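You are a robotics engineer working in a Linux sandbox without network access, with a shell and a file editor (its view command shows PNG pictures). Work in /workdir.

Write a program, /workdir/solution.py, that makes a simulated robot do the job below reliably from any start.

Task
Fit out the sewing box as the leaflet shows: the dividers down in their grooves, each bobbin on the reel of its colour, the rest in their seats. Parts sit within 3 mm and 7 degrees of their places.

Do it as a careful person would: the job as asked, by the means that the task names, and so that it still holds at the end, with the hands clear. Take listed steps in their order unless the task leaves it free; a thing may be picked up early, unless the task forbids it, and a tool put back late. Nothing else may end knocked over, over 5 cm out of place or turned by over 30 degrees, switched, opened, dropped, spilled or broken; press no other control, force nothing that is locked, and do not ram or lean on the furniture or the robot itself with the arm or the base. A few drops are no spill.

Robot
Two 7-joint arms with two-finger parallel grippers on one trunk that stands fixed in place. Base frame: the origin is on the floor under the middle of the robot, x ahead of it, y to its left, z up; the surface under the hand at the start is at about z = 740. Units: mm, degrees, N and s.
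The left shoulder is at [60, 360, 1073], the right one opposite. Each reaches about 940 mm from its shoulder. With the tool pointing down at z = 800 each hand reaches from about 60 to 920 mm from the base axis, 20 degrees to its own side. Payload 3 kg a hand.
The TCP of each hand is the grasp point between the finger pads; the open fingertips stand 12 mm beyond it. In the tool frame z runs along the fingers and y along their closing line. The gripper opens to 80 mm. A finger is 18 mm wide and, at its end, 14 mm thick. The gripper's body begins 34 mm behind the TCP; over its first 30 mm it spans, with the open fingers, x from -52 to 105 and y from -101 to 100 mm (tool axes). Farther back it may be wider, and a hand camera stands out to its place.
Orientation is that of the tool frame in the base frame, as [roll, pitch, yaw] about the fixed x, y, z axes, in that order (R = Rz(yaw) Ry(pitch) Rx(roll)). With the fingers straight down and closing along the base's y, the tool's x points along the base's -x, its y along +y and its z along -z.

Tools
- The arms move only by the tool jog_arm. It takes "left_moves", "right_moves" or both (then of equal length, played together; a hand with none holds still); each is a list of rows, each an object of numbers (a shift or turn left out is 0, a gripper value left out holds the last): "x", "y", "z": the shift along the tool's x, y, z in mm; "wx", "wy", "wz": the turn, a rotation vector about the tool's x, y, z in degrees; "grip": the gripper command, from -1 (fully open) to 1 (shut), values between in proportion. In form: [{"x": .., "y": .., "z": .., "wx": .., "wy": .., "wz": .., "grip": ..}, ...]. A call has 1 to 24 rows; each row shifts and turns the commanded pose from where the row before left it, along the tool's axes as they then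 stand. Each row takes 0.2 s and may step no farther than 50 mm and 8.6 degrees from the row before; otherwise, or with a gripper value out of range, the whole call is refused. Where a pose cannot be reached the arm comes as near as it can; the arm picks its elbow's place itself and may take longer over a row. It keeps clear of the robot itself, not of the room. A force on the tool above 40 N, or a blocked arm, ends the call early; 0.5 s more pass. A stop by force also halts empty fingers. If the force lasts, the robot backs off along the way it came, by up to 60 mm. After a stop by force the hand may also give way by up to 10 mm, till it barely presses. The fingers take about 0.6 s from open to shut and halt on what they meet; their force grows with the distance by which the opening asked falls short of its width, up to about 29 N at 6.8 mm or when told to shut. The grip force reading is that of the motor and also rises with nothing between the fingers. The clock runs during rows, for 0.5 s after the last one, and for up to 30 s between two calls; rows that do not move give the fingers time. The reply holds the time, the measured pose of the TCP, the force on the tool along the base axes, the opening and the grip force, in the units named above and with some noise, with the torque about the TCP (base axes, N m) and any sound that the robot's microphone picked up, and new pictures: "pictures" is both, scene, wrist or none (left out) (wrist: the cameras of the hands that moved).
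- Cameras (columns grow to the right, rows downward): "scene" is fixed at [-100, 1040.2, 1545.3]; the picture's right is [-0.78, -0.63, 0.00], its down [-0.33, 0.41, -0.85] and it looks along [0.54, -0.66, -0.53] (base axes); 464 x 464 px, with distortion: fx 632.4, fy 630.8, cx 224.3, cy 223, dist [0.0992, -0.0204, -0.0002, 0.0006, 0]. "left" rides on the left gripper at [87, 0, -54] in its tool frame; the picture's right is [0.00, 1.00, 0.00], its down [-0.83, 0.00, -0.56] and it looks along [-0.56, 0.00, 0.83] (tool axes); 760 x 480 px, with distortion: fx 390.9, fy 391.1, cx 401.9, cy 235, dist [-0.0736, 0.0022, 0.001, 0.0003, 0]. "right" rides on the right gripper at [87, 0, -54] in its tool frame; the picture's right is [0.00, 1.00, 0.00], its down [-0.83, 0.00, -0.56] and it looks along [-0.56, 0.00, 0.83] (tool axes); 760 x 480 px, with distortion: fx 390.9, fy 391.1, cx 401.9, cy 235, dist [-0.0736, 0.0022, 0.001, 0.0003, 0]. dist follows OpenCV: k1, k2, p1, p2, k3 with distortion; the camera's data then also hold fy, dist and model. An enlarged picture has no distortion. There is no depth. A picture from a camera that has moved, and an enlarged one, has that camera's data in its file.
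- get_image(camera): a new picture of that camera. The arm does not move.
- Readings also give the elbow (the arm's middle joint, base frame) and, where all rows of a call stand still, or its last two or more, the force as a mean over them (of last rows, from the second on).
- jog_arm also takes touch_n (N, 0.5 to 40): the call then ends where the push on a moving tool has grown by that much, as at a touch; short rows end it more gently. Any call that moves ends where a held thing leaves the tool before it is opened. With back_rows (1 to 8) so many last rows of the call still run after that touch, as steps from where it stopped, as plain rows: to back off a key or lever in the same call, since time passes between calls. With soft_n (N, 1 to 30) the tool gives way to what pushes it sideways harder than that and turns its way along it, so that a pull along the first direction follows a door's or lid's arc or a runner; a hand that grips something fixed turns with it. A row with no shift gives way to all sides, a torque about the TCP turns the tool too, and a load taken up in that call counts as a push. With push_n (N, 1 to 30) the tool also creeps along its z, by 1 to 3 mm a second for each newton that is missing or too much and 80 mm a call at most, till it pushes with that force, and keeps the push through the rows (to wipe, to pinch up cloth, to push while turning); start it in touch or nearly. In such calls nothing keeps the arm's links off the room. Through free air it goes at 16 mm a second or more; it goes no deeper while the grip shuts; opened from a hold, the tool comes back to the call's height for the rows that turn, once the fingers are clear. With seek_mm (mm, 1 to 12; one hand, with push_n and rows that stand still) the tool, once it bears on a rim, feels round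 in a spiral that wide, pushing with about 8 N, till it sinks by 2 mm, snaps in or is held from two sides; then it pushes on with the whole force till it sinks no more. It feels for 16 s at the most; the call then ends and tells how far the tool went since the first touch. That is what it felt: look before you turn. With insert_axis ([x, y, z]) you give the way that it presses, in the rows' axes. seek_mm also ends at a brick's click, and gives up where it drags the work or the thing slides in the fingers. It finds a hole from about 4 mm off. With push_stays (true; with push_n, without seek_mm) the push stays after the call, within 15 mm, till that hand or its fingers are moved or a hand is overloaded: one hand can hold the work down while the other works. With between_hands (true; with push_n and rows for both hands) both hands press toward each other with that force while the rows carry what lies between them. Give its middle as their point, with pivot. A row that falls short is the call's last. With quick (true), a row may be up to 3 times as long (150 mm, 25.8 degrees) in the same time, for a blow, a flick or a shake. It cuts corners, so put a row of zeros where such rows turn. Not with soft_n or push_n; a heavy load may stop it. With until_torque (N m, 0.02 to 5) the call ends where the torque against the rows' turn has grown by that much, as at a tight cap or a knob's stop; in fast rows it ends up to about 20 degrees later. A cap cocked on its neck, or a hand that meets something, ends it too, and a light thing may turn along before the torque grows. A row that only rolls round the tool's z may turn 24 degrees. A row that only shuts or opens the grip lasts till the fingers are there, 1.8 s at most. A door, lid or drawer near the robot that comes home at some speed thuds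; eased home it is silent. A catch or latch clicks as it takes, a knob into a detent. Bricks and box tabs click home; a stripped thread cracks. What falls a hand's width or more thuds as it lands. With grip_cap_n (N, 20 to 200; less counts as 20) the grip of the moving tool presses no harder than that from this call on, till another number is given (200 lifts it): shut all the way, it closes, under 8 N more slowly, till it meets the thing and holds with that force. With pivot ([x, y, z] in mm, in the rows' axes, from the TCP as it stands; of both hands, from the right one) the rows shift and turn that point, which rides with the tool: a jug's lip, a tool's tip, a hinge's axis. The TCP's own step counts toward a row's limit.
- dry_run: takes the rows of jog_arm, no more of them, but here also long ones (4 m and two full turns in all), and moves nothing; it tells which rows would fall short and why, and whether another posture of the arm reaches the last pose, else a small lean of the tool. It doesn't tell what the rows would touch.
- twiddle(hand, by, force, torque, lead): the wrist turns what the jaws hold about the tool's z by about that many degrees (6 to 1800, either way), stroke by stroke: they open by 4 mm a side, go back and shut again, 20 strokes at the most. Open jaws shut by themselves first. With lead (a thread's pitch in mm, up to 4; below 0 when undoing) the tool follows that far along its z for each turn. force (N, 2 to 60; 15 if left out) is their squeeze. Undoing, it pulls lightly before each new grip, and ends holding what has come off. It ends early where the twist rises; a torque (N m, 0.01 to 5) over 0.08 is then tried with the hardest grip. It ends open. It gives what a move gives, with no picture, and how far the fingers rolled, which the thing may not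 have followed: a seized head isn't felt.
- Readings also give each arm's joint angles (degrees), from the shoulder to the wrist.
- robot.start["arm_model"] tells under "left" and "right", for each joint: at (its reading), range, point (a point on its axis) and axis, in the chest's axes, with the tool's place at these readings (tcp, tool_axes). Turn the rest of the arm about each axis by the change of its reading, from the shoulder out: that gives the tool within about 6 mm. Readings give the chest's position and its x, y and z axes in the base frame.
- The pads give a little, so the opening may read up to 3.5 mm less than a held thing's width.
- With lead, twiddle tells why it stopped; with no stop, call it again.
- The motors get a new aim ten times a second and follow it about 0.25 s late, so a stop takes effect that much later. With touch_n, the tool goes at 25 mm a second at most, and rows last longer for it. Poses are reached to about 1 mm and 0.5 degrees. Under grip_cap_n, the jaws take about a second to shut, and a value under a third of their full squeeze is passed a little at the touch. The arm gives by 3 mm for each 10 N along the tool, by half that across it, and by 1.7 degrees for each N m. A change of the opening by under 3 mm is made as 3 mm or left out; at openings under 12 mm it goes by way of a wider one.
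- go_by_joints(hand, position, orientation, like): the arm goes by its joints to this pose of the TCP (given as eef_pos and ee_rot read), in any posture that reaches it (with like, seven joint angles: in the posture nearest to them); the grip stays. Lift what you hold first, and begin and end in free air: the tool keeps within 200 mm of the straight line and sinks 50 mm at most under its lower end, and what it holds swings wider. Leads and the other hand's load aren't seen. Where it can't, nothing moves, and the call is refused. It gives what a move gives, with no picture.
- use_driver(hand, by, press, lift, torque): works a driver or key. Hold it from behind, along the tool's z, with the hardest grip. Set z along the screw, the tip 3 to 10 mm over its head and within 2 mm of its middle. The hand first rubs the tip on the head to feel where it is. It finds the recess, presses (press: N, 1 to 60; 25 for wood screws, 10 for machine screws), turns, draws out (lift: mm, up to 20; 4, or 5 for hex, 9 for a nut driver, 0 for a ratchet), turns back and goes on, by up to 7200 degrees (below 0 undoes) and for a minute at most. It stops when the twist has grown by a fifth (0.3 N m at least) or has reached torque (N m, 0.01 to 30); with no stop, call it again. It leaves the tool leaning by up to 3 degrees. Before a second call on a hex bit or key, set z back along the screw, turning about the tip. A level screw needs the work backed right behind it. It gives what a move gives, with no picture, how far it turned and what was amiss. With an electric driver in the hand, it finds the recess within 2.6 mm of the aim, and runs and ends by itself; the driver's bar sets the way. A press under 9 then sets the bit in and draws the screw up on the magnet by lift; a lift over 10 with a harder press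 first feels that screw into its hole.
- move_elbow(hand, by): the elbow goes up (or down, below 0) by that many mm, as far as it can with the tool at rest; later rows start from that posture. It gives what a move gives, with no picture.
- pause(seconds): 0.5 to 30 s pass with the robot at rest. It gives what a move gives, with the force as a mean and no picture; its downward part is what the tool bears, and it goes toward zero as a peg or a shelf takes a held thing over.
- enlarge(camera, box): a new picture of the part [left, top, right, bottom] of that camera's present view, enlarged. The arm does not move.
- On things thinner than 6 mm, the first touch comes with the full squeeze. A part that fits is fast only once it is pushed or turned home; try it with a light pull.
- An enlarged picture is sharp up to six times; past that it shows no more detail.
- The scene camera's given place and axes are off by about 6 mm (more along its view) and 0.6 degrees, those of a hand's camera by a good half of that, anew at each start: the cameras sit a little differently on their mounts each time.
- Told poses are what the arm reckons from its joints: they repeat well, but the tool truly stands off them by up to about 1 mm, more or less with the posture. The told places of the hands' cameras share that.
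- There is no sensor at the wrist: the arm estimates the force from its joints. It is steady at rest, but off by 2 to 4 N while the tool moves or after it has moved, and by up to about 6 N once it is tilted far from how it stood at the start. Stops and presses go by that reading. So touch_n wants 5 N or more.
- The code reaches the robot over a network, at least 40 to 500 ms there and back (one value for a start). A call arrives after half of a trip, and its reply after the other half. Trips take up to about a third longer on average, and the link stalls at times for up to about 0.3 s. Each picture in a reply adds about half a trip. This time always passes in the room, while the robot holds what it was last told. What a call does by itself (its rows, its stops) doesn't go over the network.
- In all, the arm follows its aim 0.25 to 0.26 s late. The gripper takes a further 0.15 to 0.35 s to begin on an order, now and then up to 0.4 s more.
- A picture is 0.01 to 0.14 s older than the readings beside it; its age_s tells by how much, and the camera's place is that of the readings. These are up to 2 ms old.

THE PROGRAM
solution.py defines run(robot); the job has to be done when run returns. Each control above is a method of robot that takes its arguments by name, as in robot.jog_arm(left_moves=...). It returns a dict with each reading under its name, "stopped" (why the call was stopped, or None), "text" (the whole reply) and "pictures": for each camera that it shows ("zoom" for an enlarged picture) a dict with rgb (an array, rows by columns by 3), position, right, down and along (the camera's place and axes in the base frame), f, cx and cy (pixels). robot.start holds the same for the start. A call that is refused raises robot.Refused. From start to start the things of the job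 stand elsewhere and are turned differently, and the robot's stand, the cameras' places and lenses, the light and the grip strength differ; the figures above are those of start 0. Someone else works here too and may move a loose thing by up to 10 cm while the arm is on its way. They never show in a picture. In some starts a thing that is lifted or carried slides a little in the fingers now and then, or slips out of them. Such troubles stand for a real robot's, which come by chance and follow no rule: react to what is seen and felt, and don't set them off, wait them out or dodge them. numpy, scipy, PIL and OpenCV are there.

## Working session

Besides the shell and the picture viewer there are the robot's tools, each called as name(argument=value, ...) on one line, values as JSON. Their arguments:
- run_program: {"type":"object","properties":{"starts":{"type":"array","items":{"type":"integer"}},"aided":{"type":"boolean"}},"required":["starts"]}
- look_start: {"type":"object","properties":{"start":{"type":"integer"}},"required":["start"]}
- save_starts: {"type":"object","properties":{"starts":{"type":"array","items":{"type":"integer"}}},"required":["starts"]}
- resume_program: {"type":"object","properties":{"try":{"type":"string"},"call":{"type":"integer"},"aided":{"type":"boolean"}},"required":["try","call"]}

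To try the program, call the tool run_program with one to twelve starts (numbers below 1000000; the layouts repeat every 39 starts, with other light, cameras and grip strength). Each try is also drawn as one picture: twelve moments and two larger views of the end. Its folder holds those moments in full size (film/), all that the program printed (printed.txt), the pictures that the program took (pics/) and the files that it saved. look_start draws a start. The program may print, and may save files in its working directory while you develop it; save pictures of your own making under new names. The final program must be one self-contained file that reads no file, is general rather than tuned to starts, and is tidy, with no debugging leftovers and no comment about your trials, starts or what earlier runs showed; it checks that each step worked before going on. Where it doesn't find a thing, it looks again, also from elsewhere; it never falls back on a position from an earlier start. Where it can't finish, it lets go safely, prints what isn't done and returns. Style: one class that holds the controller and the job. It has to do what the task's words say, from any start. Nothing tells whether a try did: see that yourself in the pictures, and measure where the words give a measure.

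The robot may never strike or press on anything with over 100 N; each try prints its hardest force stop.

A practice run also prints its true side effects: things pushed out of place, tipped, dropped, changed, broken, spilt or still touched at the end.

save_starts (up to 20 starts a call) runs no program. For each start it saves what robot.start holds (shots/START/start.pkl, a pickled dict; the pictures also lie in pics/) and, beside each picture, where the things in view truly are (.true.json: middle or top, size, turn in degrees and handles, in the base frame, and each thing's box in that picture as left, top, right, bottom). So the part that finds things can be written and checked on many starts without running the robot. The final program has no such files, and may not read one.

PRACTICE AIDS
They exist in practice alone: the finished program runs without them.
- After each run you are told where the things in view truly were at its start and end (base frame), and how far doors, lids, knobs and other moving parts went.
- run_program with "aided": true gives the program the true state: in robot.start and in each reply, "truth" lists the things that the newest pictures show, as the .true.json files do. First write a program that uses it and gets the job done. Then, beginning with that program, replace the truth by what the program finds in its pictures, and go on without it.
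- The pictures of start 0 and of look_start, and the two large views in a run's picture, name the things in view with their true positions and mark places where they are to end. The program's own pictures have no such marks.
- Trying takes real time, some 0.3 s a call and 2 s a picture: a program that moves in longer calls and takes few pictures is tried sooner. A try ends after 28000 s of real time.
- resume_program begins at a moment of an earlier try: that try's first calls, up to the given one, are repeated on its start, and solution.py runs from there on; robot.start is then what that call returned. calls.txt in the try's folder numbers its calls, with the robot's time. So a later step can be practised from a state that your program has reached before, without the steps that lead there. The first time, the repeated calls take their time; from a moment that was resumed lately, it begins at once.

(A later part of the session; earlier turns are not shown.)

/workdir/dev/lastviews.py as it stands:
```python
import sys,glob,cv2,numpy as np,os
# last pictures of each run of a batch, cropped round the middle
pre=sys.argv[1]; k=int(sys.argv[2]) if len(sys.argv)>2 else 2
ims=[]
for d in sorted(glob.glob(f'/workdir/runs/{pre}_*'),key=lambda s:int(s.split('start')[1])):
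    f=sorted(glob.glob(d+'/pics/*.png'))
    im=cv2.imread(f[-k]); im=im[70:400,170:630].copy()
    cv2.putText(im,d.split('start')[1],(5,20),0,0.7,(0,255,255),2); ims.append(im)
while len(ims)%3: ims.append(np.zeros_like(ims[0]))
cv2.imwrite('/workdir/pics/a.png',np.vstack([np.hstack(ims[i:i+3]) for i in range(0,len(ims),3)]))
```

View /workdir/pics/a.png

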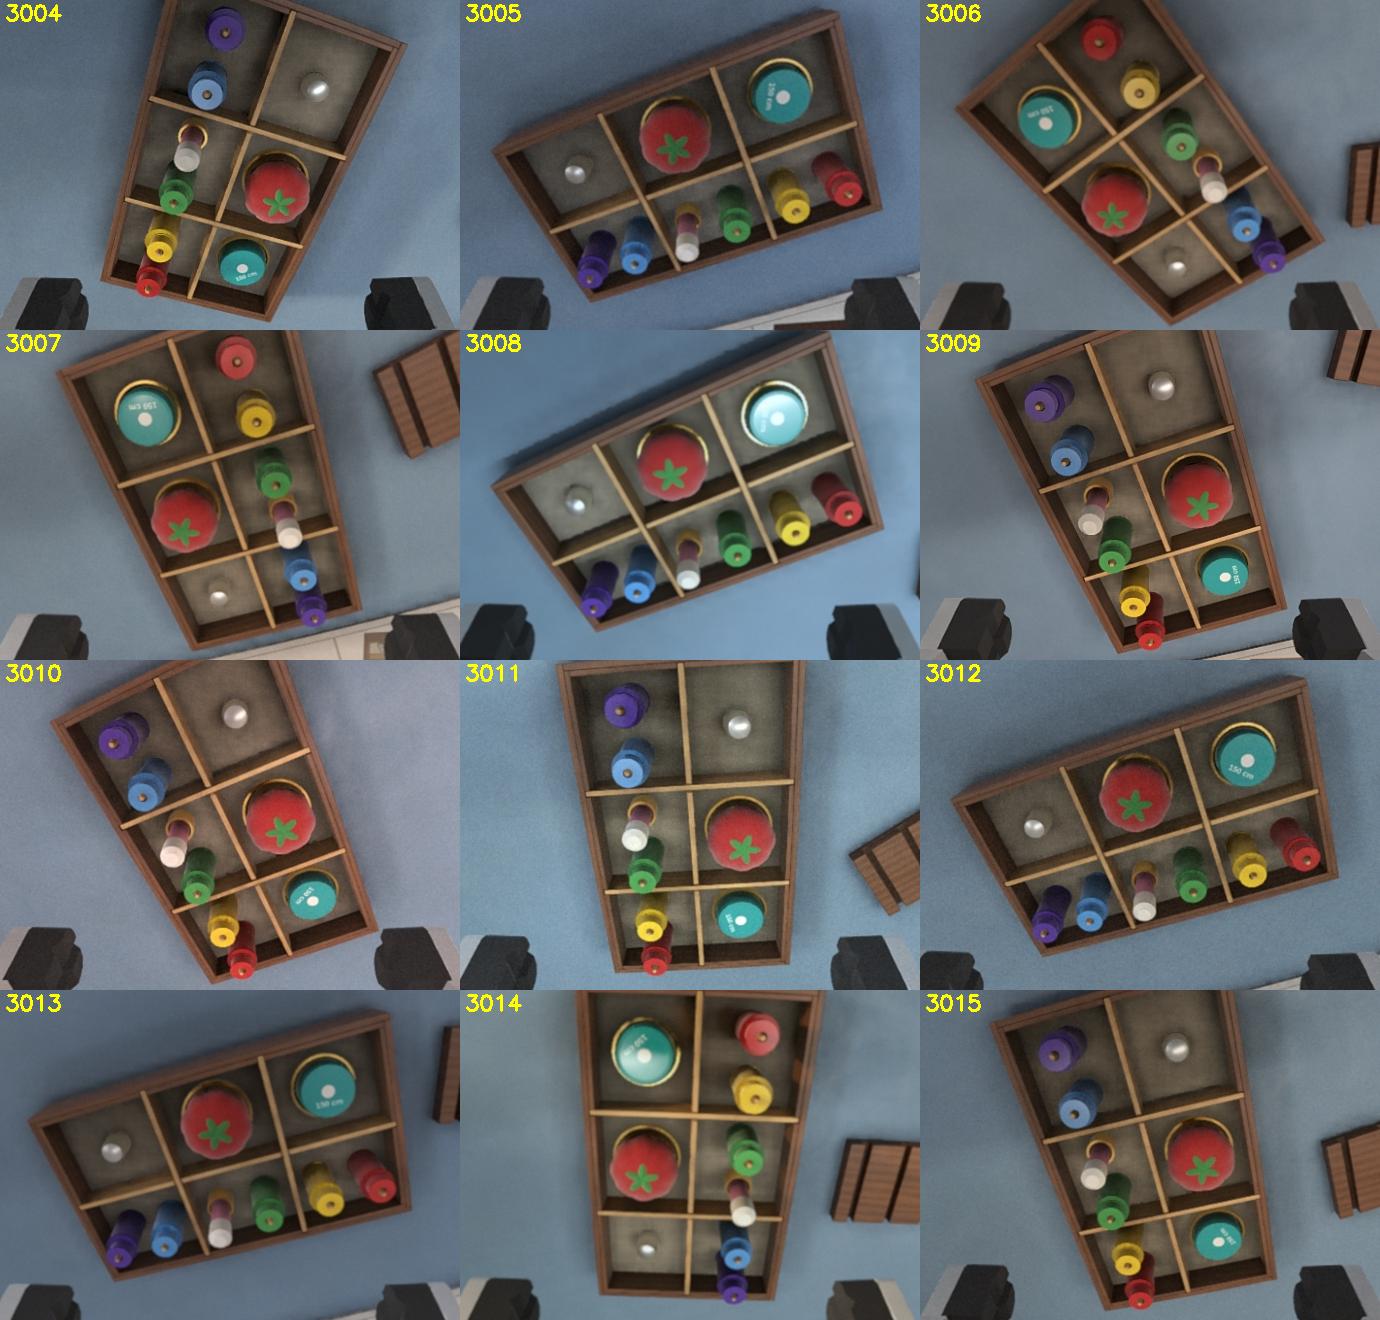

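```bash
cd /workdir; md5sum solution.py; cp solution.py /tmp/solution_final_v11.py; wc -l solution.py; python3 dev/lint.py; grep -n -i -E "truth|debug|imwrite|open\(|pickle" solution.py; ls; python3 dev/lastviews.py 045
```

```text
74e6850aa89cb7c93655f27cd25b1fff  solution.py
1755 solution.py
unused methods set()
unknown self attrs set()
unused globals set()
box_edges unused {'frame', 'view'} missing set()
allt.pkl
dev
pics
runs
shots
solution.py
src
src_v1
src_v10
src_v11
src_v2
src_v3
src_v4
src_v5
src_v6
src_v7
src_v8
src_v9
start0
tab.py
```

View /workdir/pics/a.png

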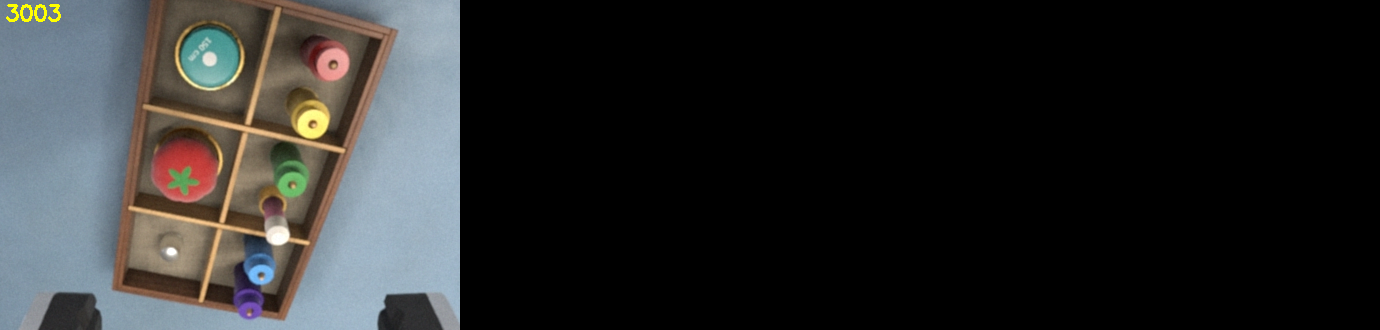

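run_program(starts=[3016,3017,3018,3019,3020,3021,3022,3023,3024,3025,3026,3027])

```text
start 3016: the program ran to its end; ended at 678 s after 256 calls; force stops 0; side effects: none; picture: runs/047_start3016/film.png
truly, at the start (base frame, mm): sewing box middle [598.0, 204.0, 774.0], turned -170.0 degrees; long divider middle [652.0, 492.0, 759.0], turned 5.0 degrees; short divider middle [655.0, 456.0, 759.0], turned 5.0 degrees; short divider middle [658.0, 420.0, 759.0], turned 5.0 degrees; red cotton reel middle [745.0, -107.0, 760.0], turned -108.0 degrees; red bobbin middle [578.0, 32.0, 746.0], turned -29.0 degrees; yellow cotton reel middle [357.0, -129.0, 760.0], turned -104.0 degrees; yellow bobbin middle [609.0, -15.0, 746.0], turned 69.0 degrees; green cotton reel middle [704.0, 45.0, 760.0], turned -53.0 degrees; green bobbin middle [347.0, -57.0, 746.0], turned 167.0 degrees; blue cotton reel middle [628.0, 38.0, 760.0], turned 146.0 degrees; blue bobbin middle [359.0, 98.0, 746.0], turned -54.0 degrees; purple cotton reel middle [735.0, -255.0, 760.0], turned -2.0 degrees; purple bobbin middle [647.0, -125.0, 746.0], turned -158.0 degrees; needle tube middle [833.0, -248.0, 772.0], turned 128.0 degrees; round tape measure middle [560.0, -74.0, 750.0], turned 99.0 degrees
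truly, at the end (base frame, mm): sewing box middle [599.0, 204.0, 774.0], turned -170.0 degrees; long divider middle [599.0, 205.0, 765.0], turned 10.0 degrees; short divider middle [554.0, 196.0, 765.0], turned -79.0 degrees; short divider middle [643.0, 213.0, 765.0], turned -80.0 degrees; red cotton reel middle [713.0, 184.0, 772.0], turned -78.0 degrees; red bobbin middle [713.0, 185.0, 798.0], turned -14.0 degrees; yellow cotton reel middle [673.0, 177.0, 772.0], turned 41.0 degrees; yellow bobbin middle [673.0, 177.0, 798.0], turned 85.0 degrees; green cotton reel middle [625.0, 169.0, 772.0], turned -33.0 degrees; green bobbin middle [626.0, 169.0, 798.0], turned 162.0 degrees; blue cotton reel middle [538.0, 153.0, 772.0], turned 171.0 degrees; blue bobbin middle [539.0, 152.0, 798.0], turned -39.0 degrees; purple cotton reel middle [498.0, 145.0, 772.0], turned -7.0 degrees; purple bobbin middle [499.0, 146.0, 798.0], turned -127.0 degrees; needle tube middle [586.0, 161.0, 784.0], turned 163.0 degrees; round tape measure middle [677.0, 258.0, 762.0], turned 19.0 degrees
The box is fitted out.

start 3017: the program ran to its end; ended at 715 s after 270 calls; force stops 0; side effects: none; picture: runs/047_start3017/film.png
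truly, at the start (base frame, mm): sewing box middle [695.0, 200.0, 774.0], turned -82.0 degrees; long divider middle [662.0, 470.0, 759.0], turned -23.0 degrees; short divider middle [648.0, 437.0, 759.0], turned -23.0 degrees; short divider middle [634.0, 404.0, 759.0], turned -23.0 degrees; red cotton reel middle [509.0, 196.0, 760.0], turned 135.0 degrees; red bobbin middle [525.0, 119.0, 746.0], turned 77.0 degrees; yellow cotton reel middle [618.0, -163.0, 760.0], turned -158.0 degrees; yellow bobbin middle [734.0, -16.0, 746.0], turned -135.0 degrees; green cotton reel middle [555.0, -141.0, 760.0], turned -146.0 degrees; green bobbin middle [489.0, -159.0, 746.0], turned -87.0 degrees; blue cotton reel middle [927.0, -141.0, 760.0], turned 43.0 degrees; blue bobbin middle [780.0, -152.0, 746.0], turned 165.0 degrees; purple cotton reel middle [718.0, -106.0, 760.0], turned -89.0 degrees; purple bobbin middle [580.0, -33.0, 746.0], turned 49.0 degrees; needle tube middle [516.0, -254.0, 772.0], turned 125.0 degrees; round tape measure middle [837.0, -84.0, 750.0], turned -115.0 degrees
truly, at the end (base frame, mm): sewing box middle [695.0, 200.0, 774.0], turned -82.0 degrees; long divider middle [695.0, 200.0, 765.0], turned -82.0 degrees; short divider middle [689.0, 244.0, 765.0], turned 8.0 degrees; short divider middle [702.0, 155.0, 765.0], turned 8.0 degrees; red cotton reel middle [720.0, 312.0, 772.0], turned 90.0 degrees; red bobbin middle [720.0, 313.0, 798.0], turned 107.0 degrees; yellow cotton reel middle [726.0, 272.0, 772.0], turned 177.0 degrees; yellow bobbin middle [726.0, 272.0, 798.0], turned -105.0 degrees; green cotton reel middle [733.0, 225.0, 772.0], turned -166.0 degrees; green bobbin middle [733.0, 225.0, 798.0], turned -44.0 degrees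; blue cotton reel middle [745.0, 138.0, 772.0], turned -15.0 degrees; blue bobbin middle [745.0, 138.0, 798.0], turned -165.0 degrees; purple cotton reel middle [750.0, 97.0, 772.0], turned 41.0 degrees; purple bobbin middle [750.0, 97.0, 798.0], turned 63.0 degrees; needle tube middle [738.0, 184.0, 784.0], turned 150.0 degrees; round tape measure middle [645.0, 281.0, 762.0], turned -110.0 degrees
The box is fitted out.

start 3018: the program ran to its end; ended at 701 s after 257 calls; force stops 0; side effects: none; picture: runs/047_start3018/film.png
truly, at the start (base frame, mm): sewing box middle [507.0, 246.0, 774.0], turned -111.0 degrees; long divider middle [705.0, 493.0, 759.0], turned 23.0 degrees; short divider middle [720.0, 460.0, 759.0], turned 23.0 degrees; short divider middle [734.0, 427.0, 759.0], turned 23.0 degrees; red cotton reel middle [558.0, -81.0, 760.0], turned -173.0 degrees; red bobbin middle [721.0, 315.0, 746.0], turned -12.0 degrees; yellow cotton reel middle [713.0, -30.0, 760.0], turned -110.0 degrees; yellow bobbin middle [659.0, -148.0, 746.0], turned 99.0 degrees; green cotton reel middle [552.0, -222.0, 760.0], turned -111.0 degrees; green bobbin middle [522.0, -19.0, 746.0], turned 121.0 degrees; blue cotton reel middle [500.0, 45.0, 760.0], turned 61.0 degrees; blue bobbin middle [764.0, 250.0, 746.0], turned -97.0 degrees; purple cotton reel middle [732.0, -221.0, 760.0], turned -56.0 degrees; purple bobbin middle [688.0, 109.0, 746.0], turned 97.0 degrees; needle tube middle [743.0, 38.0, 772.0], turned 143.0 degrees; round tape measure middle [652.0, 7.0, 750.0], turned -81.0 degrees
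truly, at the end (base frame, mm): sewing box middle [507.0, 246.0, 774.0], turned -111.0 degrees; long divider middle [507.0, 246.0, 765.0], turned 69.0 degrees; short divider middle [523.0, 289.0, 765.0], turned -20.0 degrees; short divider middle [491.0, 204.0, 765.0], turned -21.0 degrees; red cotton reel middle [583.0, 334.0, 772.0], turned -78.0 degrees; red bobbin middle [583.0, 334.0, 798.0], turned -12.0 degrees; yellow cotton reel middle [569.0, 296.0, 772.0], turned -25.0 degrees; yellow bobbin middle [568.0, 296.0, 798.0], turned -11.0 degrees; green cotton reel middle [551.0, 251.0, 772.0], turned -71.0 degrees; green bobbin middle [552.0, 252.0, 798.0], turned 131.0 degrees; blue cotton reel middle [522.0, 169.0, 772.0], turned -4.0 degrees; blue bobbin middle [521.0, 169.0, 798.0], turned -107.0 degrees; purple cotton reel middle [507.0, 131.0, 772.0], turned -11.0 degrees; purple bobbin middle [506.0, 130.0, 798.0], turned 75.0 degrees; needle tube middle [537.0, 213.0, 784.0], turned -177.0 degrees; round tape measure middle [502.0, 342.0, 762.0], turned -111.0 degrees
green reel: it is not where it was
The box is fitted out.

start 3019: the program ran to its end; ended at 729 s after 266 calls; force stops 0; side effects: none; picture: runs/047_start3019/film.png
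truly, at the start (base frame, mm): sewing box middle [571.0, 199.0, 774.0], turned -87.0 degrees; long divider middle [462.0, 495.0, 759.0], turned 31.0 degrees; short divider middle [481.0, 464.0, 759.0], turned 31.0 degrees; short divider middle [499.0, 433.0, 759.0], turned 31.0 degrees; red cotton reel middle [510.0, -36.0, 760.0], turned -71.0 degrees; red bobbin middle [405.0, 215.0, 746.0], turned 151.0 degrees; yellow cotton reel middle [452.0, -1.0, 760.0], turned -51.0 degrees; yellow bobbin middle [805.0, -230.0, 746.0], turned 150.0 degrees; green cotton reel middle [674.0, -32.0, 760.0], turned -14.0 degrees; green bobbin middle [860.0, -97.0, 746.0], turned 100.0 degrees; blue cotton reel middle [557.0, -103.0, 760.0], turned 38.0 degrees; blue bobbin middle [546.0, -151.0, 746.0], turned -96.0 degrees; purple cotton reel middle [612.0, -38.0, 760.0], turned 140.0 degrees; purple bobbin middle [726.0, 121.0, 746.0], turned -116.0 degrees; needle tube middle [671.0, -194.0, 772.0], turned 153.0 degrees; round tape measure middle [728.0, 174.0, 750.0], turned 84.0 degrees
truly, at the end (base frame, mm): sewing box middle [574.0, 193.0, 774.0], turned -89.0 degrees; long divider middle [573.0, 193.0, 765.0], turned -89.0 degrees; short divider middle [575.0, 148.0, 765.0], turned 1.0 degrees; short divider middle [572.0, 238.0, 765.0], turned 1.0 degrees; red cotton reel middle [610.0, 303.0, 772.0], turned -106.0 degrees; red bobbin middle [610.0, 303.0, 798.0], turned 161.0 degrees; yellow cotton reel middle [612.0, 262.0, 772.0], turned -86.0 degrees; yellow bobbin middle [612.0, 262.0, 798.0], turned 65.0 degrees; green cotton reel middle [613.0, 215.0, 772.0], turned 22.0 degrees; green bobbin middle [614.0, 214.0, 798.0], turned 45.0 degrees; blue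 cotton reel middle [616.0, 126.0, 772.0], turned 84.0 degrees; blue bobbin middle [616.0, 126.0, 798.0], turned -86.0 degrees; purple cotton reel middle [617.0, 85.0, 772.0], turned -175.0 degrees; purple bobbin middle [617.0, 85.0, 798.0], turned -5.0 degrees; needle tube middle [614.0, 173.0, 784.0], turned 157.0 degrees; round tape measure middle [532.0, 280.0, 762.0], turned 84.0 degrees
needle tube: it slipped out of the fingers
The box is fitted out.

start 3020: the program ran to its end; ended at 678 s after 240 calls; force stops 0; side effects: none; picture: runs/047_start3020/film.png
truly, at the start (base frame, mm): sewing box middle [619.0, 121.0, 774.0], turned 176.0 degrees; long divider middle [635.0, 378.0, 759.0], turned -28.0 degrees; short divider middle [618.0, 346.0, 759.0], turned -28.0 degrees; short divider middle [602.0, 314.0, 759.0], turned -28.0 degrees; red cotton reel middle [734.0, -396.0, 760.0], turned -171.0 degrees; red bobbin middle [722.0, -110.0, 746.0], turned -20.0 degrees; yellow cotton reel middle [524.0, -325.0, 760.0], turned 177.0 degrees; yellow bobbin middle [491.0, -161.0, 746.0], turned -100.0 degrees; green cotton reel middle [365.0, -153.0, 760.0], turned -34.0 degrees; green bobbin middle [434.0, -23.0, 746.0], turned 82.0 degrees; blue cotton reel middle [584.0, -8.0, 760.0], turned -177.0 degrees; blue bobbin middle [776.0, -5.0, 746.0], turned 47.0 degrees; purple cotton reel middle [653.0, -153.0, 760.0], turned -21.0 degrees; purple bobbin middle [798.0, -117.0, 746.0], turned -95.0 degrees; needle tube middle [562.0, -167.0, 772.0], turned -107.0 degrees; round tape measure middle [928.0, -189.0, 750.0], turned 2.0 degrees
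truly, at the end (base frame, mm): sewing box middle [620.0, 121.0, 774.0], turned 176.0 degrees; long divider middle [620.0, 121.0, 765.0], turned -4.0 degrees; short divider middle [665.0, 118.0, 765.0], turned -94.0 degrees; short divider middle [575.0, 124.0, 765.0], turned -94.0 degrees; red cotton reel middle [726.0, 73.0, 772.0], turned -152.0 degrees; red bobbin middle [725.0, 73.0, 798.0], turned -5.0 degrees; yellow cotton reel middle [685.0, 76.0, 772.0], turned -179.0 degrees; yellow bobbin middle [685.0, 76.0, 798.0], turned -90.0 degrees; green cotton reel middle [637.0, 79.0, 772.0], turned -54.0 degrees; green bobbin middle [638.0, 79.0, 798.0], turned 72.0 degrees; blue cotton reel middle [549.0, 86.0, 772.0], turned 148.0 degrees; blue bobbin middle [550.0, 86.0, 798.0], turned -79.0 degrees; purple cotton reel middle [509.0, 89.0, 772.0], turned -26.0 degrees; purple bobbin middle [509.0, 89.0, 798.0], turned -65.0 degrees; needle tube middle [596.0, 82.0, 784.0], turned -82.0 degrees; round tape measure middle [710.0, 153.0, 762.0], turned 7.0 degrees
The box is fitted out.

start 3021: the program ran to its end; ended at 626 s after 234 calls; force stops 0; side effects: none; picture: runs/047_start3021/film.png
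truly, at the start (base frame, mm): sewing box middle [636.0, 234.0, 774.0], turned -85.0 degrees; long divider middle [659.0, 502.0, 759.0], turned 19.0 degrees; short divider middle [671.0, 468.0, 759.0], turned 19.0 degrees; short divider middle [683.0, 434.0, 759.0], turned 19.0 degrees; red cotton reel middle [445.0, -23.0, 760.0], turned -161.0 degrees; red bobbin middle [809.0, 33.0, 746.0], turned -112.0 degrees; yellow cotton reel middle [789.0, -61.0, 760.0], turned -19.0 degrees; yellow bobbin middle [773.0, 227.0, 746.0], turned 14.0 degrees; green cotton reel middle [756.0, 46.0, 760.0], turned -17.0 degrees; green bobbin middle [481.0, 94.0, 746.0], turned -125.0 degrees; blue cotton reel middle [661.0, 26.0, 760.0], turned 134.0 degrees; blue bobbin middle [498.0, 158.0, 746.0], turned -18.0 degrees; purple cotton reel middle [617.0, -175.0, 760.0], turned -106.0 degrees; purple bobbin middle [792.0, 278.0, 746.0], turned 151.0 degrees; needle tube middle [529.0, -33.0, 772.0], turned -124.0 degrees; round tape measure middle [647.0, -60.0, 750.0], turned 13.0 degrees
truly, at the end (base frame, mm): sewing box middle [636.0, 234.0, 774.0], turned -85.0 degrees; long divider middle [636.0, 233.0, 765.0], turned -85.0 degrees; short divider middle [632.0, 278.0, 765.0], turned 4.0 degrees; short divider middle [639.0, 189.0, 765.0], turned -175.0 degrees; red cotton reel middle [668.0, 345.0, 772.0], turned 174.0 degrees; red bobbin middle [668.0, 345.0, 798.0], turned 94.0 degrees; yellow cotton reel middle [670.0, 304.0, 772.0], turned 122.0 degrees; yellow bobbin middle [671.0, 304.0, 798.0], turned 4.0 degrees; green cotton reel middle [675.0, 256.0, 772.0], turned -58.0 degrees; green bobbin middle [675.0, 257.0, 798.0], turned -100.0 degrees; blue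 cotton reel middle [682.0, 169.0, 772.0], turned 98.0 degrees; blue bobbin middle [682.0, 169.0, 798.0], turned -8.0 degrees; purple cotton reel middle [685.0, 129.0, 772.0], turned -46.0 degrees; purple bobbin middle [685.0, 127.0, 798.0], turned 166.0 degrees; needle tube middle [678.0, 216.0, 784.0], turned -125.0 degrees; round tape measure middle [591.0, 318.0, 762.0], turned 13.0 degrees
The box is fitted out.

start 3022: the program ran to its end; ended at 1108 s after 346 calls; force stops 0; side effects: none; picture: runs/047_start3022/film.png
truly, at the start (base frame, mm): sewing box middle [666.0, 181.0, 774.0], turned 123.0 degrees; long divider middle [702.0, 455.0, 759.0], turned 4.0 degrees; short divider middle [705.0, 419.0, 759.0], turned 4.0 degrees; short divider middle [708.0, 383.0, 759.0], turned 4.0 degrees; red cotton reel middle [450.0, 37.0, 760.0], turned 172.0 degrees; red bobbin middle [783.0, -33.0, 746.0], turned -151.0 degrees; yellow cotton reel middle [718.0, -194.0, 760.0], turned 44.0 degrees; yellow bobbin middle [610.0, -293.0, 746.0], turned 11.0 degrees; green cotton reel middle [690.0, -70.0, 760.0], turned 105.0 degrees; green bobbin middle [550.0, -158.0, 746.0], turned 138.0 degrees; blue cotton reel middle [770.0, -85.0, 760.0], turned -174.0 degrees; blue bobbin middle [388.0, 22.0, 746.0], turned -146.0 degrees; purple cotton reel middle [840.0, -128.0, 760.0], turned -101.0 degrees; purple bobbin middle [491.0, -80.0, 746.0], turned 45.0 degrees; needle tube middle [863.0, -188.0, 772.0], turned 85.0 degrees; round tape measure middle [404.0, -108.0, 750.0], turned -25.0 degrees
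truly, at the end (base frame, mm): sewing box middle [669.0, 177.0, 774.0], turned 124.0 degrees; long divider middle [669.0, 177.0, 765.0], turned -56.0 degrees; short divider middle [644.0, 214.0, 765.0], turned -146.0 degrees; short divider middle [694.0, 139.0, 765.0], turned 34.0 degrees; red cotton reel middle [697.0, 64.0, 772.0], turned -158.0 degrees; red bobbin middle [696.0, 63.0, 798.0], turned 124.0 degrees; yellow cotton reel middle [674.0, 98.0, 772.0], turned 139.0 degrees; yellow bobbin middle [674.0, 98.0, 798.0], turned 38.0 degrees; green cotton reel middle [647.0, 138.0, 772.0], turned -170.0 degrees; green bobbin middle [647.0, 138.0, 798.0], turned 154.0 degrees; blue cotton reel middle [598.0, 211.0, 772.0], turned -89.0 degrees; blue bobbin middle [598.0, 211.0, 798.0], turned -116.0 degrees; purple cotton reel middle [576.0, 245.0, 772.0], turned 14.0 degrees; purple bobbin middle [576.0, 246.0, 798.0], turned 69.0 degrees; needle tube middle [624.0, 171.0, 784.0], turned 0.0 degrees; round tape measure middle [750.0, 126.0, 762.0], turned -155.0 degrees
first short divider: it slipped out of the fingers
first short divider: it slipped out of the fingers
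red reel: it slipped out of the fingers
yellow bobbin: the fingers did not get hold of it
The box is fitted out.

start 3023: the program ran to its end; ended at 685 s after 243 calls; force stops 0; side effects: none; picture: runs/047_start3023/film.png
truly, at the start (base frame, mm): sewing box middle [500.0, 166.0, 774.0], turned -178.0 degrees; long divider middle [637.0, 411.0, 759.0], turned -4.0 degrees; short divider middle [634.0, 375.0, 759.0], turned -4.0 degrees; short divider middle [632.0, 340.0, 759.0], turned -4.0 degrees; red cotton reel middle [409.0, -65.0, 760.0], turned 99.0 degrees; red bobbin middle [623.0, -181.0, 746.0], turned 8.0 degrees; yellow cotton reel middle [542.0, -144.0, 760.0], turned -138.0 degrees; yellow bobbin middle [774.0, -280.0, 746.0], turned -127.0 degrees; green cotton reel middle [738.0, -367.0, 760.0], turned 124.0 degrees; green bobbin middle [599.0, -2.0, 746.0], turned 50.0 degrees; blue cotton reel middle [373.0, -291.0, 760.0], turned 94.0 degrees; blue bobbin middle [709.0, -240.0, 746.0], turned -105.0 degrees; purple cotton reel middle [716.0, -77.0, 760.0], turned -13.0 degrees; purple bobbin middle [751.0, 69.0, 746.0], turned 52.0 degrees; needle tube middle [664.0, -214.0, 772.0], turned 177.0 degrees; round tape measure middle [640.0, -99.0, 750.0], turned -119.0 degrees
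truly, at the end (base frame, mm): sewing box middle [500.0, 166.0, 774.0], turned -178.0 degrees; long divider middle [500.0, 166.0, 765.0], turned 2.0 degrees; short divider middle [456.0, 165.0, 765.0], turned -88.0 degrees; short divider middle [546.0, 168.0, 765.0], turned -88.0 degrees; red cotton reel middle [611.0, 130.0, 772.0], turned 74.0 degrees; red bobbin middle [611.0, 129.0, 798.0], turned -52.0 degrees; yellow cotton reel middle [569.0, 129.0, 772.0], turned -144.0 degrees; yellow bobbin middle [570.0, 128.0, 798.0], turned -86.0 degrees; green cotton reel middle [522.0, 127.0, 772.0], turned 144.0 degrees; green bobbin middle [522.0, 127.0, 798.0], turned 65.0 degrees; blue cotton reel middle [434.0, 124.0, 772.0], turned 98.0 degrees; blue bobbin middle [434.0, 124.0, 798.0], turned -60.0 degrees; purple cotton reel middle [393.0, 122.0, 772.0], turned -13.0 degrees; purple bobbin middle [392.0, 123.0, 798.0], turned 37.0 degrees; needle tube middle [480.0, 125.0, 784.0], turned -147.0 degrees; round tape measure middle [586.0, 207.0, 762.0], turned 91.0 degrees
blue bobbin: it is not where it was
The box is fitted out.

start 3024: the program ran to its end; ended at 757 s after 276 calls; force stops 0; side effects: none; picture: runs/047_start3024/film.png
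truly, at the start (base frame, mm): sewing box middle [616.0, 159.0, 774.0], turned 91.0 degrees; long divider middle [632.0, 445.0, 759.0], turned 10.0 degrees; short divider middle [639.0, 410.0, 759.0], turned 10.0 degrees; short divider middle [645.0, 374.0, 759.0], turned 10.0 degrees; red cotton reel middle [680.0, -44.0, 760.0], turned -170.0 degrees; red bobbin middle [580.0, -141.0, 746.0], turned 170.0 degrees; yellow cotton reel middle [772.0, -175.0, 760.0], turned 101.0 degrees; yellow bobbin middle [760.0, -122.0, 746.0], turned 34.0 degrees; green cotton reel middle [800.0, -256.0, 760.0], turned -14.0 degrees; green bobbin middle [733.0, -11.0, 746.0], turned 123.0 degrees; blue cotton reel middle [648.0, -94.0, 760.0], turned 98.0 degrees; blue bobbin middle [507.0, -44.0, 746.0], turned 20.0 degrees; purple cotton reel middle [673.0, -189.0, 760.0], turned -104.0 degrees; purple bobbin middle [445.0, -94.0, 746.0], turned -126.0 degrees; needle tube middle [454.0, -276.0, 772.0], turned 62.0 degrees; round tape measure middle [631.0, -288.0, 750.0], turned -124.0 degrees
truly, at the end (base frame, mm): sewing box middle [615.0, 159.0, 774.0], turned 91.0 degrees; long divider middle [615.0, 159.0, 765.0], turned -89.0 degrees; short divider middle [615.0, 205.0, 765.0], turned -178.0 degrees; short divider middle [617.0, 114.0, 765.0], turned -179.0 degrees; red cotton reel middle [578.0, 49.0, 772.0], turned -119.0 degrees; red bobbin middle [578.0, 50.0, 798.0], turned 175.0 degrees; yellow cotton reel middle [577.0, 91.0, 772.0], turned 166.0 degrees; yellow bobbin middle [577.0, 91.0, 798.0], turned 53.0 degrees; green cotton reel middle [576.0, 139.0, 772.0], turned 46.0 degrees; green bobbin middle [575.0, 138.0, 798.0], turned 136.0 degrees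; blue cotton reel middle [574.0, 227.0, 772.0], turned 153.0 degrees; blue bobbin middle [574.0, 227.0, 798.0], turned 34.0 degrees; purple cotton reel middle [573.0, 267.0, 772.0], turned 126.0 degrees; purple bobbin middle [572.0, 268.0, 798.0], turned -86.0 degrees; needle tube middle [574.0, 180.0, 784.0], turned 98.0 degrees; round tape measure middle [656.0, 73.0, 762.0], turned -1.0 degrees
long divider: it slipped out of the fingers
The box is fitted out.

start 3025: the program ran to its end; ended at 724 s after 246 calls; force stops 0; side effects: none; picture: runs/047_start3025/film.png
truly, at the start (base frame, mm): sewing box middle [573.0, 141.0, 774.0], turned -90.0 degrees; long divider middle [583.0, 401.0, 759.0], turned 18.0 degrees; short divider middle [594.0, 367.0, 759.0], turned 18.0 degrees; short divider middle [605.0, 332.0, 759.0], turned 18.0 degrees; red cotton reel middle [517.0, -76.0, 760.0], turned 172.0 degrees; red bobbin middle [862.0, -250.0, 746.0], turned -137.0 degrees; yellow cotton reel middle [673.0, -181.0, 760.0], turned 15.0 degrees; yellow bobbin middle [754.0, -137.0, 746.0], turned -21.0 degrees; green cotton reel middle [763.0, 63.0, 760.0], turned -91.0 degrees; green bobbin middle [410.0, 185.0, 746.0], turned 116.0 degrees; blue cotton reel middle [756.0, 140.0, 760.0], turned -120.0 degrees; blue bobbin middle [791.0, -191.0, 746.0], turned 14.0 degrees; purple cotton reel middle [613.0, -43.0, 760.0], turned -74.0 degrees; purple bobbin middle [641.0, -104.0, 746.0], turned 90.0 degrees; needle tube middle [611.0, -139.0, 772.0], turned 3.0 degrees; round tape measure middle [611.0, -234.0, 750.0], turned -157.0 degrees
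truly, at the end (base frame, mm): sewing box middle [574.0, 141.0, 774.0], turned -90.0 degrees; long divider middle [573.0, 141.0, 765.0], turned -90.0 degrees; short divider middle [573.0, 186.0, 765.0], turned 1.0 degrees; short divider middle [573.0, 96.0, 765.0], turned -180.0 degrees; red cotton reel middle [613.0, 250.0, 772.0], turned 137.0 degrees; red bobbin middle [613.0, 251.0, 798.0], turned -111.0 degrees; yellow cotton reel middle [613.0, 210.0, 772.0], turned 65.0 degrees; yellow bobbin middle [614.0, 210.0, 798.0], turned 4.0 degrees; green cotton reel middle [614.0, 161.0, 772.0], turned -146.0 degrees; green bobbin middle [614.0, 161.0, 798.0], turned 126.0 degrees; blue cotton reel middle [615.0, 73.0, 772.0], turned -175.0 degrees; blue bobbin middle [614.0, 74.0, 798.0], turned 44.0 degrees; purple cotton reel middle [615.0, 33.0, 772.0], turned -30.0 degrees; purple bobbin middle [614.0, 32.0, 798.0], turned 121.0 degrees; needle tube middle [614.0, 121.0, 784.0], turned 23.0 degrees; round tape measure middle [534.0, 229.0, 762.0], turned 153.0 degrees
green reel: it is not where it was
The box is fitted out.

start 3026: the program ran to its end; ended at 787 s after 274 calls; force stops 0; side effects: none; picture: runs/047_start3026/film.png
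truly, at the start (base frame, mm): sewing box middle [598.0, 245.0, 774.0], turned -94.0 degrees; long divider middle [679.0, 538.0, 759.0], turned -7.0 degrees; short divider middle [675.0, 502.0, 759.0], turned -7.0 degrees; short divider middle [670.0, 467.0, 759.0], turned -7.0 degrees; red cotton reel middle [866.0, -28.0, 760.0], turned -89.0 degrees; red bobbin middle [754.0, 368.0, 746.0], turned 5.0 degrees; yellow cotton reel middle [432.0, 179.0, 760.0], turned 154.0 degrees; yellow bobbin middle [739.0, 75.0, 746.0], turned -157.0 degrees; green cotton reel middle [745.0, -128.0, 760.0], turned 129.0 degrees; green bobbin middle [356.0, -163.0, 746.0], turned 22.0 degrees; blue cotton reel middle [667.0, 68.0, 760.0], turned -88.0 degrees; blue bobbin middle [348.0, 214.0, 746.0], turned 30.0 degrees; purple cotton reel middle [645.0, -48.0, 760.0], turned -98.0 degrees; purple bobbin middle [551.0, -46.0, 746.0], turned -29.0 degrees; needle tube middle [597.0, 51.0, 772.0], turned 146.0 degrees; round tape measure middle [349.0, 90.0, 750.0], turned -83.0 degrees
truly, at the end (base frame, mm): sewing box middle [598.0, 245.0, 774.0], turned -94.0 degrees; long divider middle [598.0, 245.0, 765.0], turned -94.0 degrees; short divider middle [601.0, 290.0, 765.0], turned -4.0 degrees; short divider middle [595.0, 200.0, 765.0], turned -4.0 degrees; red cotton reel middle [646.0, 351.0, 772.0], turned -9.0 degrees; red bobbin middle [646.0, 351.0, 798.0], turned 20.0 degrees; yellow cotton reel middle [642.0, 310.0, 772.0], turned 99.0 degrees; yellow bobbin middle [643.0, 309.0, 798.0], turned -157.0 degrees; green cotton reel middle [639.0, 262.0, 772.0], turned 73.0 degrees; green bobbin middle [639.0, 261.0, 798.0], turned 71.0 degrees; blue cotton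 reel middle [633.0, 174.0, 772.0], turned -83.0 degrees; blue bobbin middle [633.0, 173.0, 798.0], turned 35.0 degrees; purple cotton reel middle [629.0, 134.0, 772.0], turned -53.0 degrees; purple bobbin middle [630.0, 134.0, 798.0], turned -24.0 degrees; needle tube middle [636.0, 221.0, 784.0], turned 136.0 degrees; round tape measure middle [566.0, 335.0, 762.0], turned -82.0 degrees
The box is fitted out.

start 3027: the program ran to its end; ended at 749 s after 273 calls; force stops 0; side effects: none; picture: runs/047_start3027/film.png
truly, at the start (base frame, mm): sewing box middle [576.0, 136.0, 774.0], turned -89.0 degrees; long divider middle [541.0, 411.0, 759.0], turned 29.0 degrees; short divider middle [559.0, 379.0, 759.0], turned 29.0 degrees; short divider middle [576.0, 348.0, 759.0], turned 29.0 degrees; red cotton reel middle [622.0, -197.0, 760.0], turned 175.0 degrees; red bobbin middle [694.0, -78.0, 746.0], turned -99.0 degrees; yellow cotton reel middle [874.0, -161.0, 760.0], turned 128.0 degrees; yellow bobbin middle [552.0, -274.0, 746.0], turned -34.0 degrees; green cotton reel middle [402.0, 15.0, 760.0], turned 169.0 degrees; green bobbin middle [762.0, 134.0, 746.0], turned 66.0 degrees; blue cotton reel middle [726.0, 189.0, 760.0], turned 32.0 degrees; blue bobbin middle [421.0, -135.0, 746.0], turned -51.0 degrees; purple cotton reel middle [617.0, -272.0, 760.0], turned 166.0 degrees; purple bobbin middle [780.0, -241.0, 746.0], turned -134.0 degrees; needle tube middle [753.0, 26.0, 772.0], turned 71.0 degrees; round tape measure middle [686.0, -167.0, 750.0], turned 86.0 degrees
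truly, at the end (base frame, mm): sewing box middle [577.0, 136.0, 774.0], turned -90.0 degrees; long divider middle [577.0, 136.0, 765.0], turned -90.0 degrees; short divider middle [577.0, 91.0, 765.0], turned 0.0 degrees; short divider middle [576.0, 181.0, 765.0], turned 1.0 degrees; red cotton reel middle [616.0, 246.0, 772.0], turned 35.0 degrees; red bobbin middle [616.0, 246.0, 798.0], turned -70.0 degrees; yellow cotton reel middle [616.0, 205.0, 772.0], turned -31.0 degrees; yellow bobbin middle [617.0, 205.0, 798.0], turned 1.0 degrees; green cotton reel middle [617.0, 156.0, 772.0], turned 149.0 degrees; green bobbin middle [617.0, 157.0, 798.0], turned 26.0 degrees; blue cotton reel middle [618.0, 68.0, 772.0], turned -13.0 degrees; blue bobbin middle [618.0, 68.0, 798.0], turned -47.0 degrees; purple cotton reel middle [617.0, 28.0, 772.0], turned -134.0 degrees; purple bobbin middle [618.0, 27.0, 798.0], turned -106.0 degrees; needle tube middle [618.0, 116.0, 784.0], turned 60.0 degrees; round tape measure middle [537.0, 224.0, 762.0], turned 26.0 degrees
purple bobbin: it slipped out of the fingers
The box is fitted out.
```

```bash
cd /workdir; python3 dev/lastviews.py 047
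```

```text
(no output)
```

View /workdir/pics/a.png

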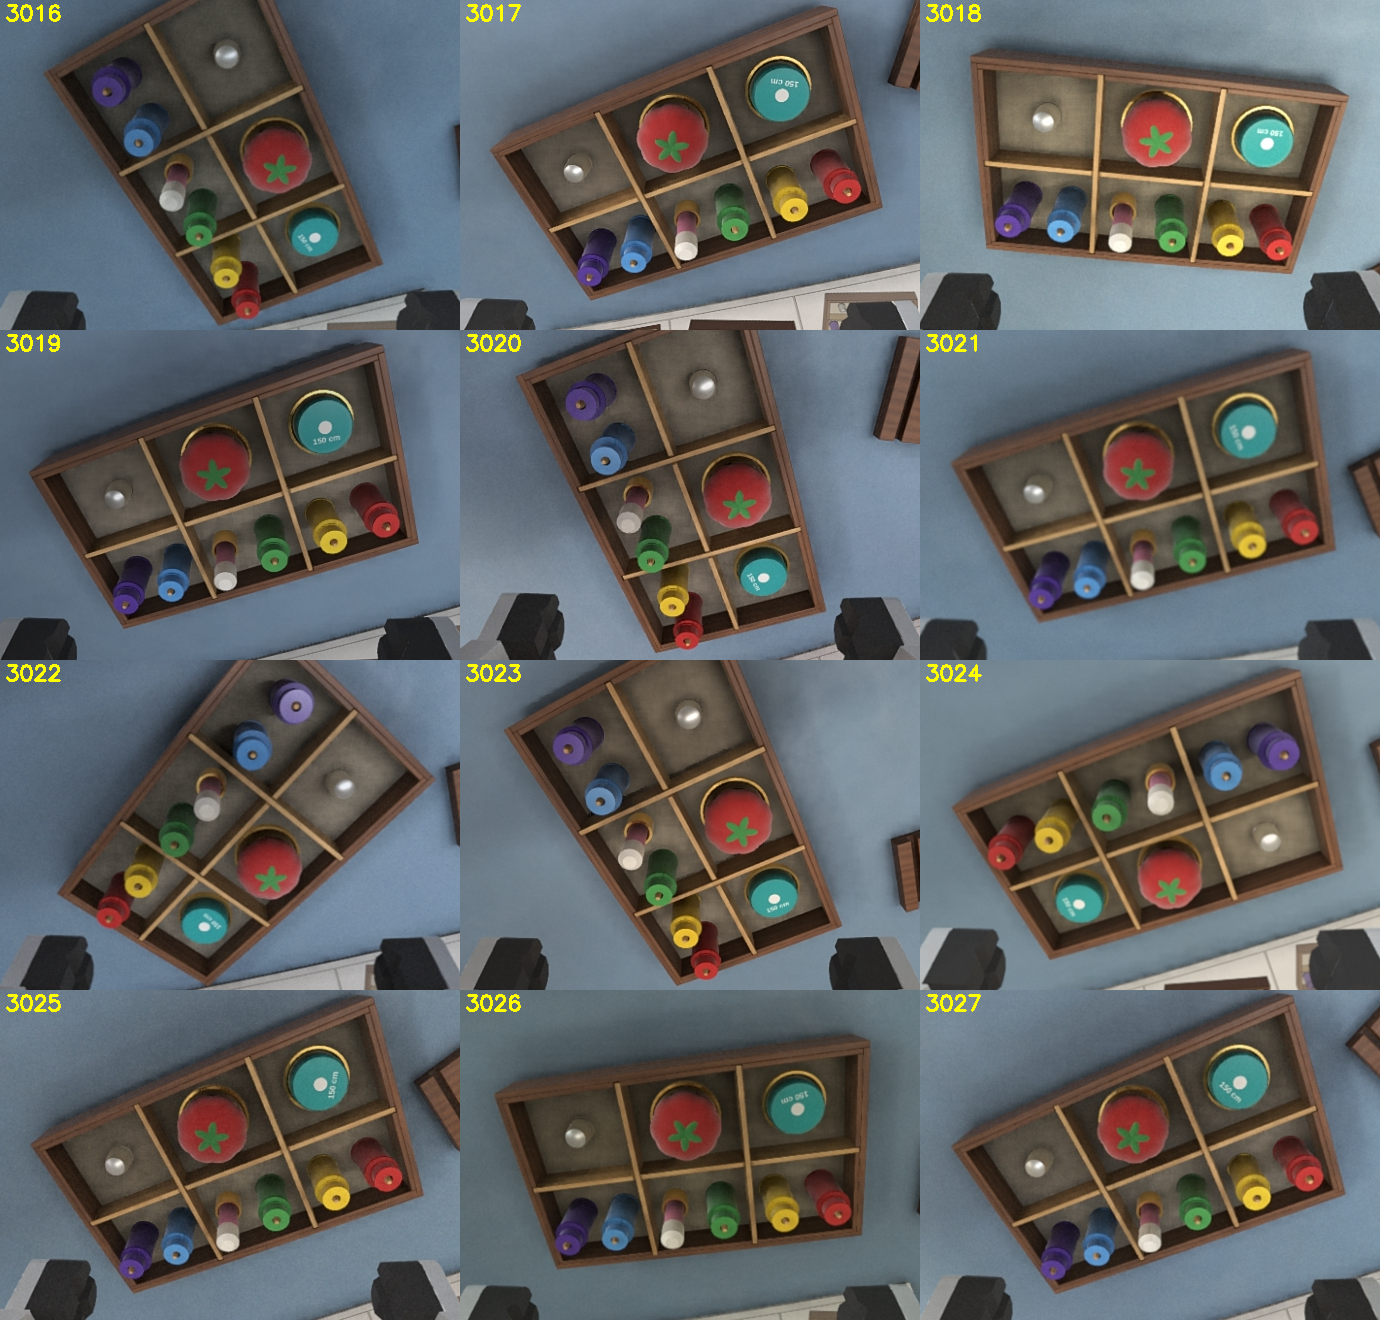

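```bash
cd /workdir; ls runs/047_start3019 | head; ls runs/047_start3019/pics | wc -l; cat runs/047_start3019/printed.txt; cut -c1-150 runs/047_start3019/calls.txt | sed -n 1,12p; cat dev/pm.py
```

```text
calls.txt
film
film.png
pics
printed.txt
solution.py
176
needle tube: it slipped out of the fingers
The box is fitted out.
1 3.7 s jog_arm
2 6.7 s jog_arm
3 10.4 s jog_arm
4 13.5 s jog_arm
5 17.2 s jog_arm
6 21.7 s jog_arm
7 24.5 s jog_arm
8 27.8 s jog_arm
9 31.1 s jog_arm
10 34.4 s jog_arm
11 41.6 s jog_arm
12 45.9 s jog_arm
import sys,glob,cv2,numpy as np
# montage of program pictures: RUN cols crop(l,t,r,b|-) scale k...
d='/workdir/runs/'+sys.argv[1];cols=int(sys.argv[2]);c=sys.argv[3];sc=float(sys.argv[4])
ims=[]
for k in sys.argv[5:]:
    im=cv2.imread(glob.glob(f'{d}/pics/{int(k):03d}_*.png')[0])
    if c!='-':
        l,t,r,b=map(int,c.split(','));im=im[t:b,l:r]
    im=cv2.resize(im,None,fx=sc,fy=sc,interpolation=cv2.INTER_CUBIC);cv2.putText(im,k,(5,20),0,0.7,(0,255,255),2);ims.append(im)
while len(ims)%cols: ims.append(np.zeros_like(ims[0]))
cv2.imwrite('/workdir/pics/a.png',np.vstack([np.hstack(ims[i:i+cols]) for i in range(0,len(ims),cols)]))
```

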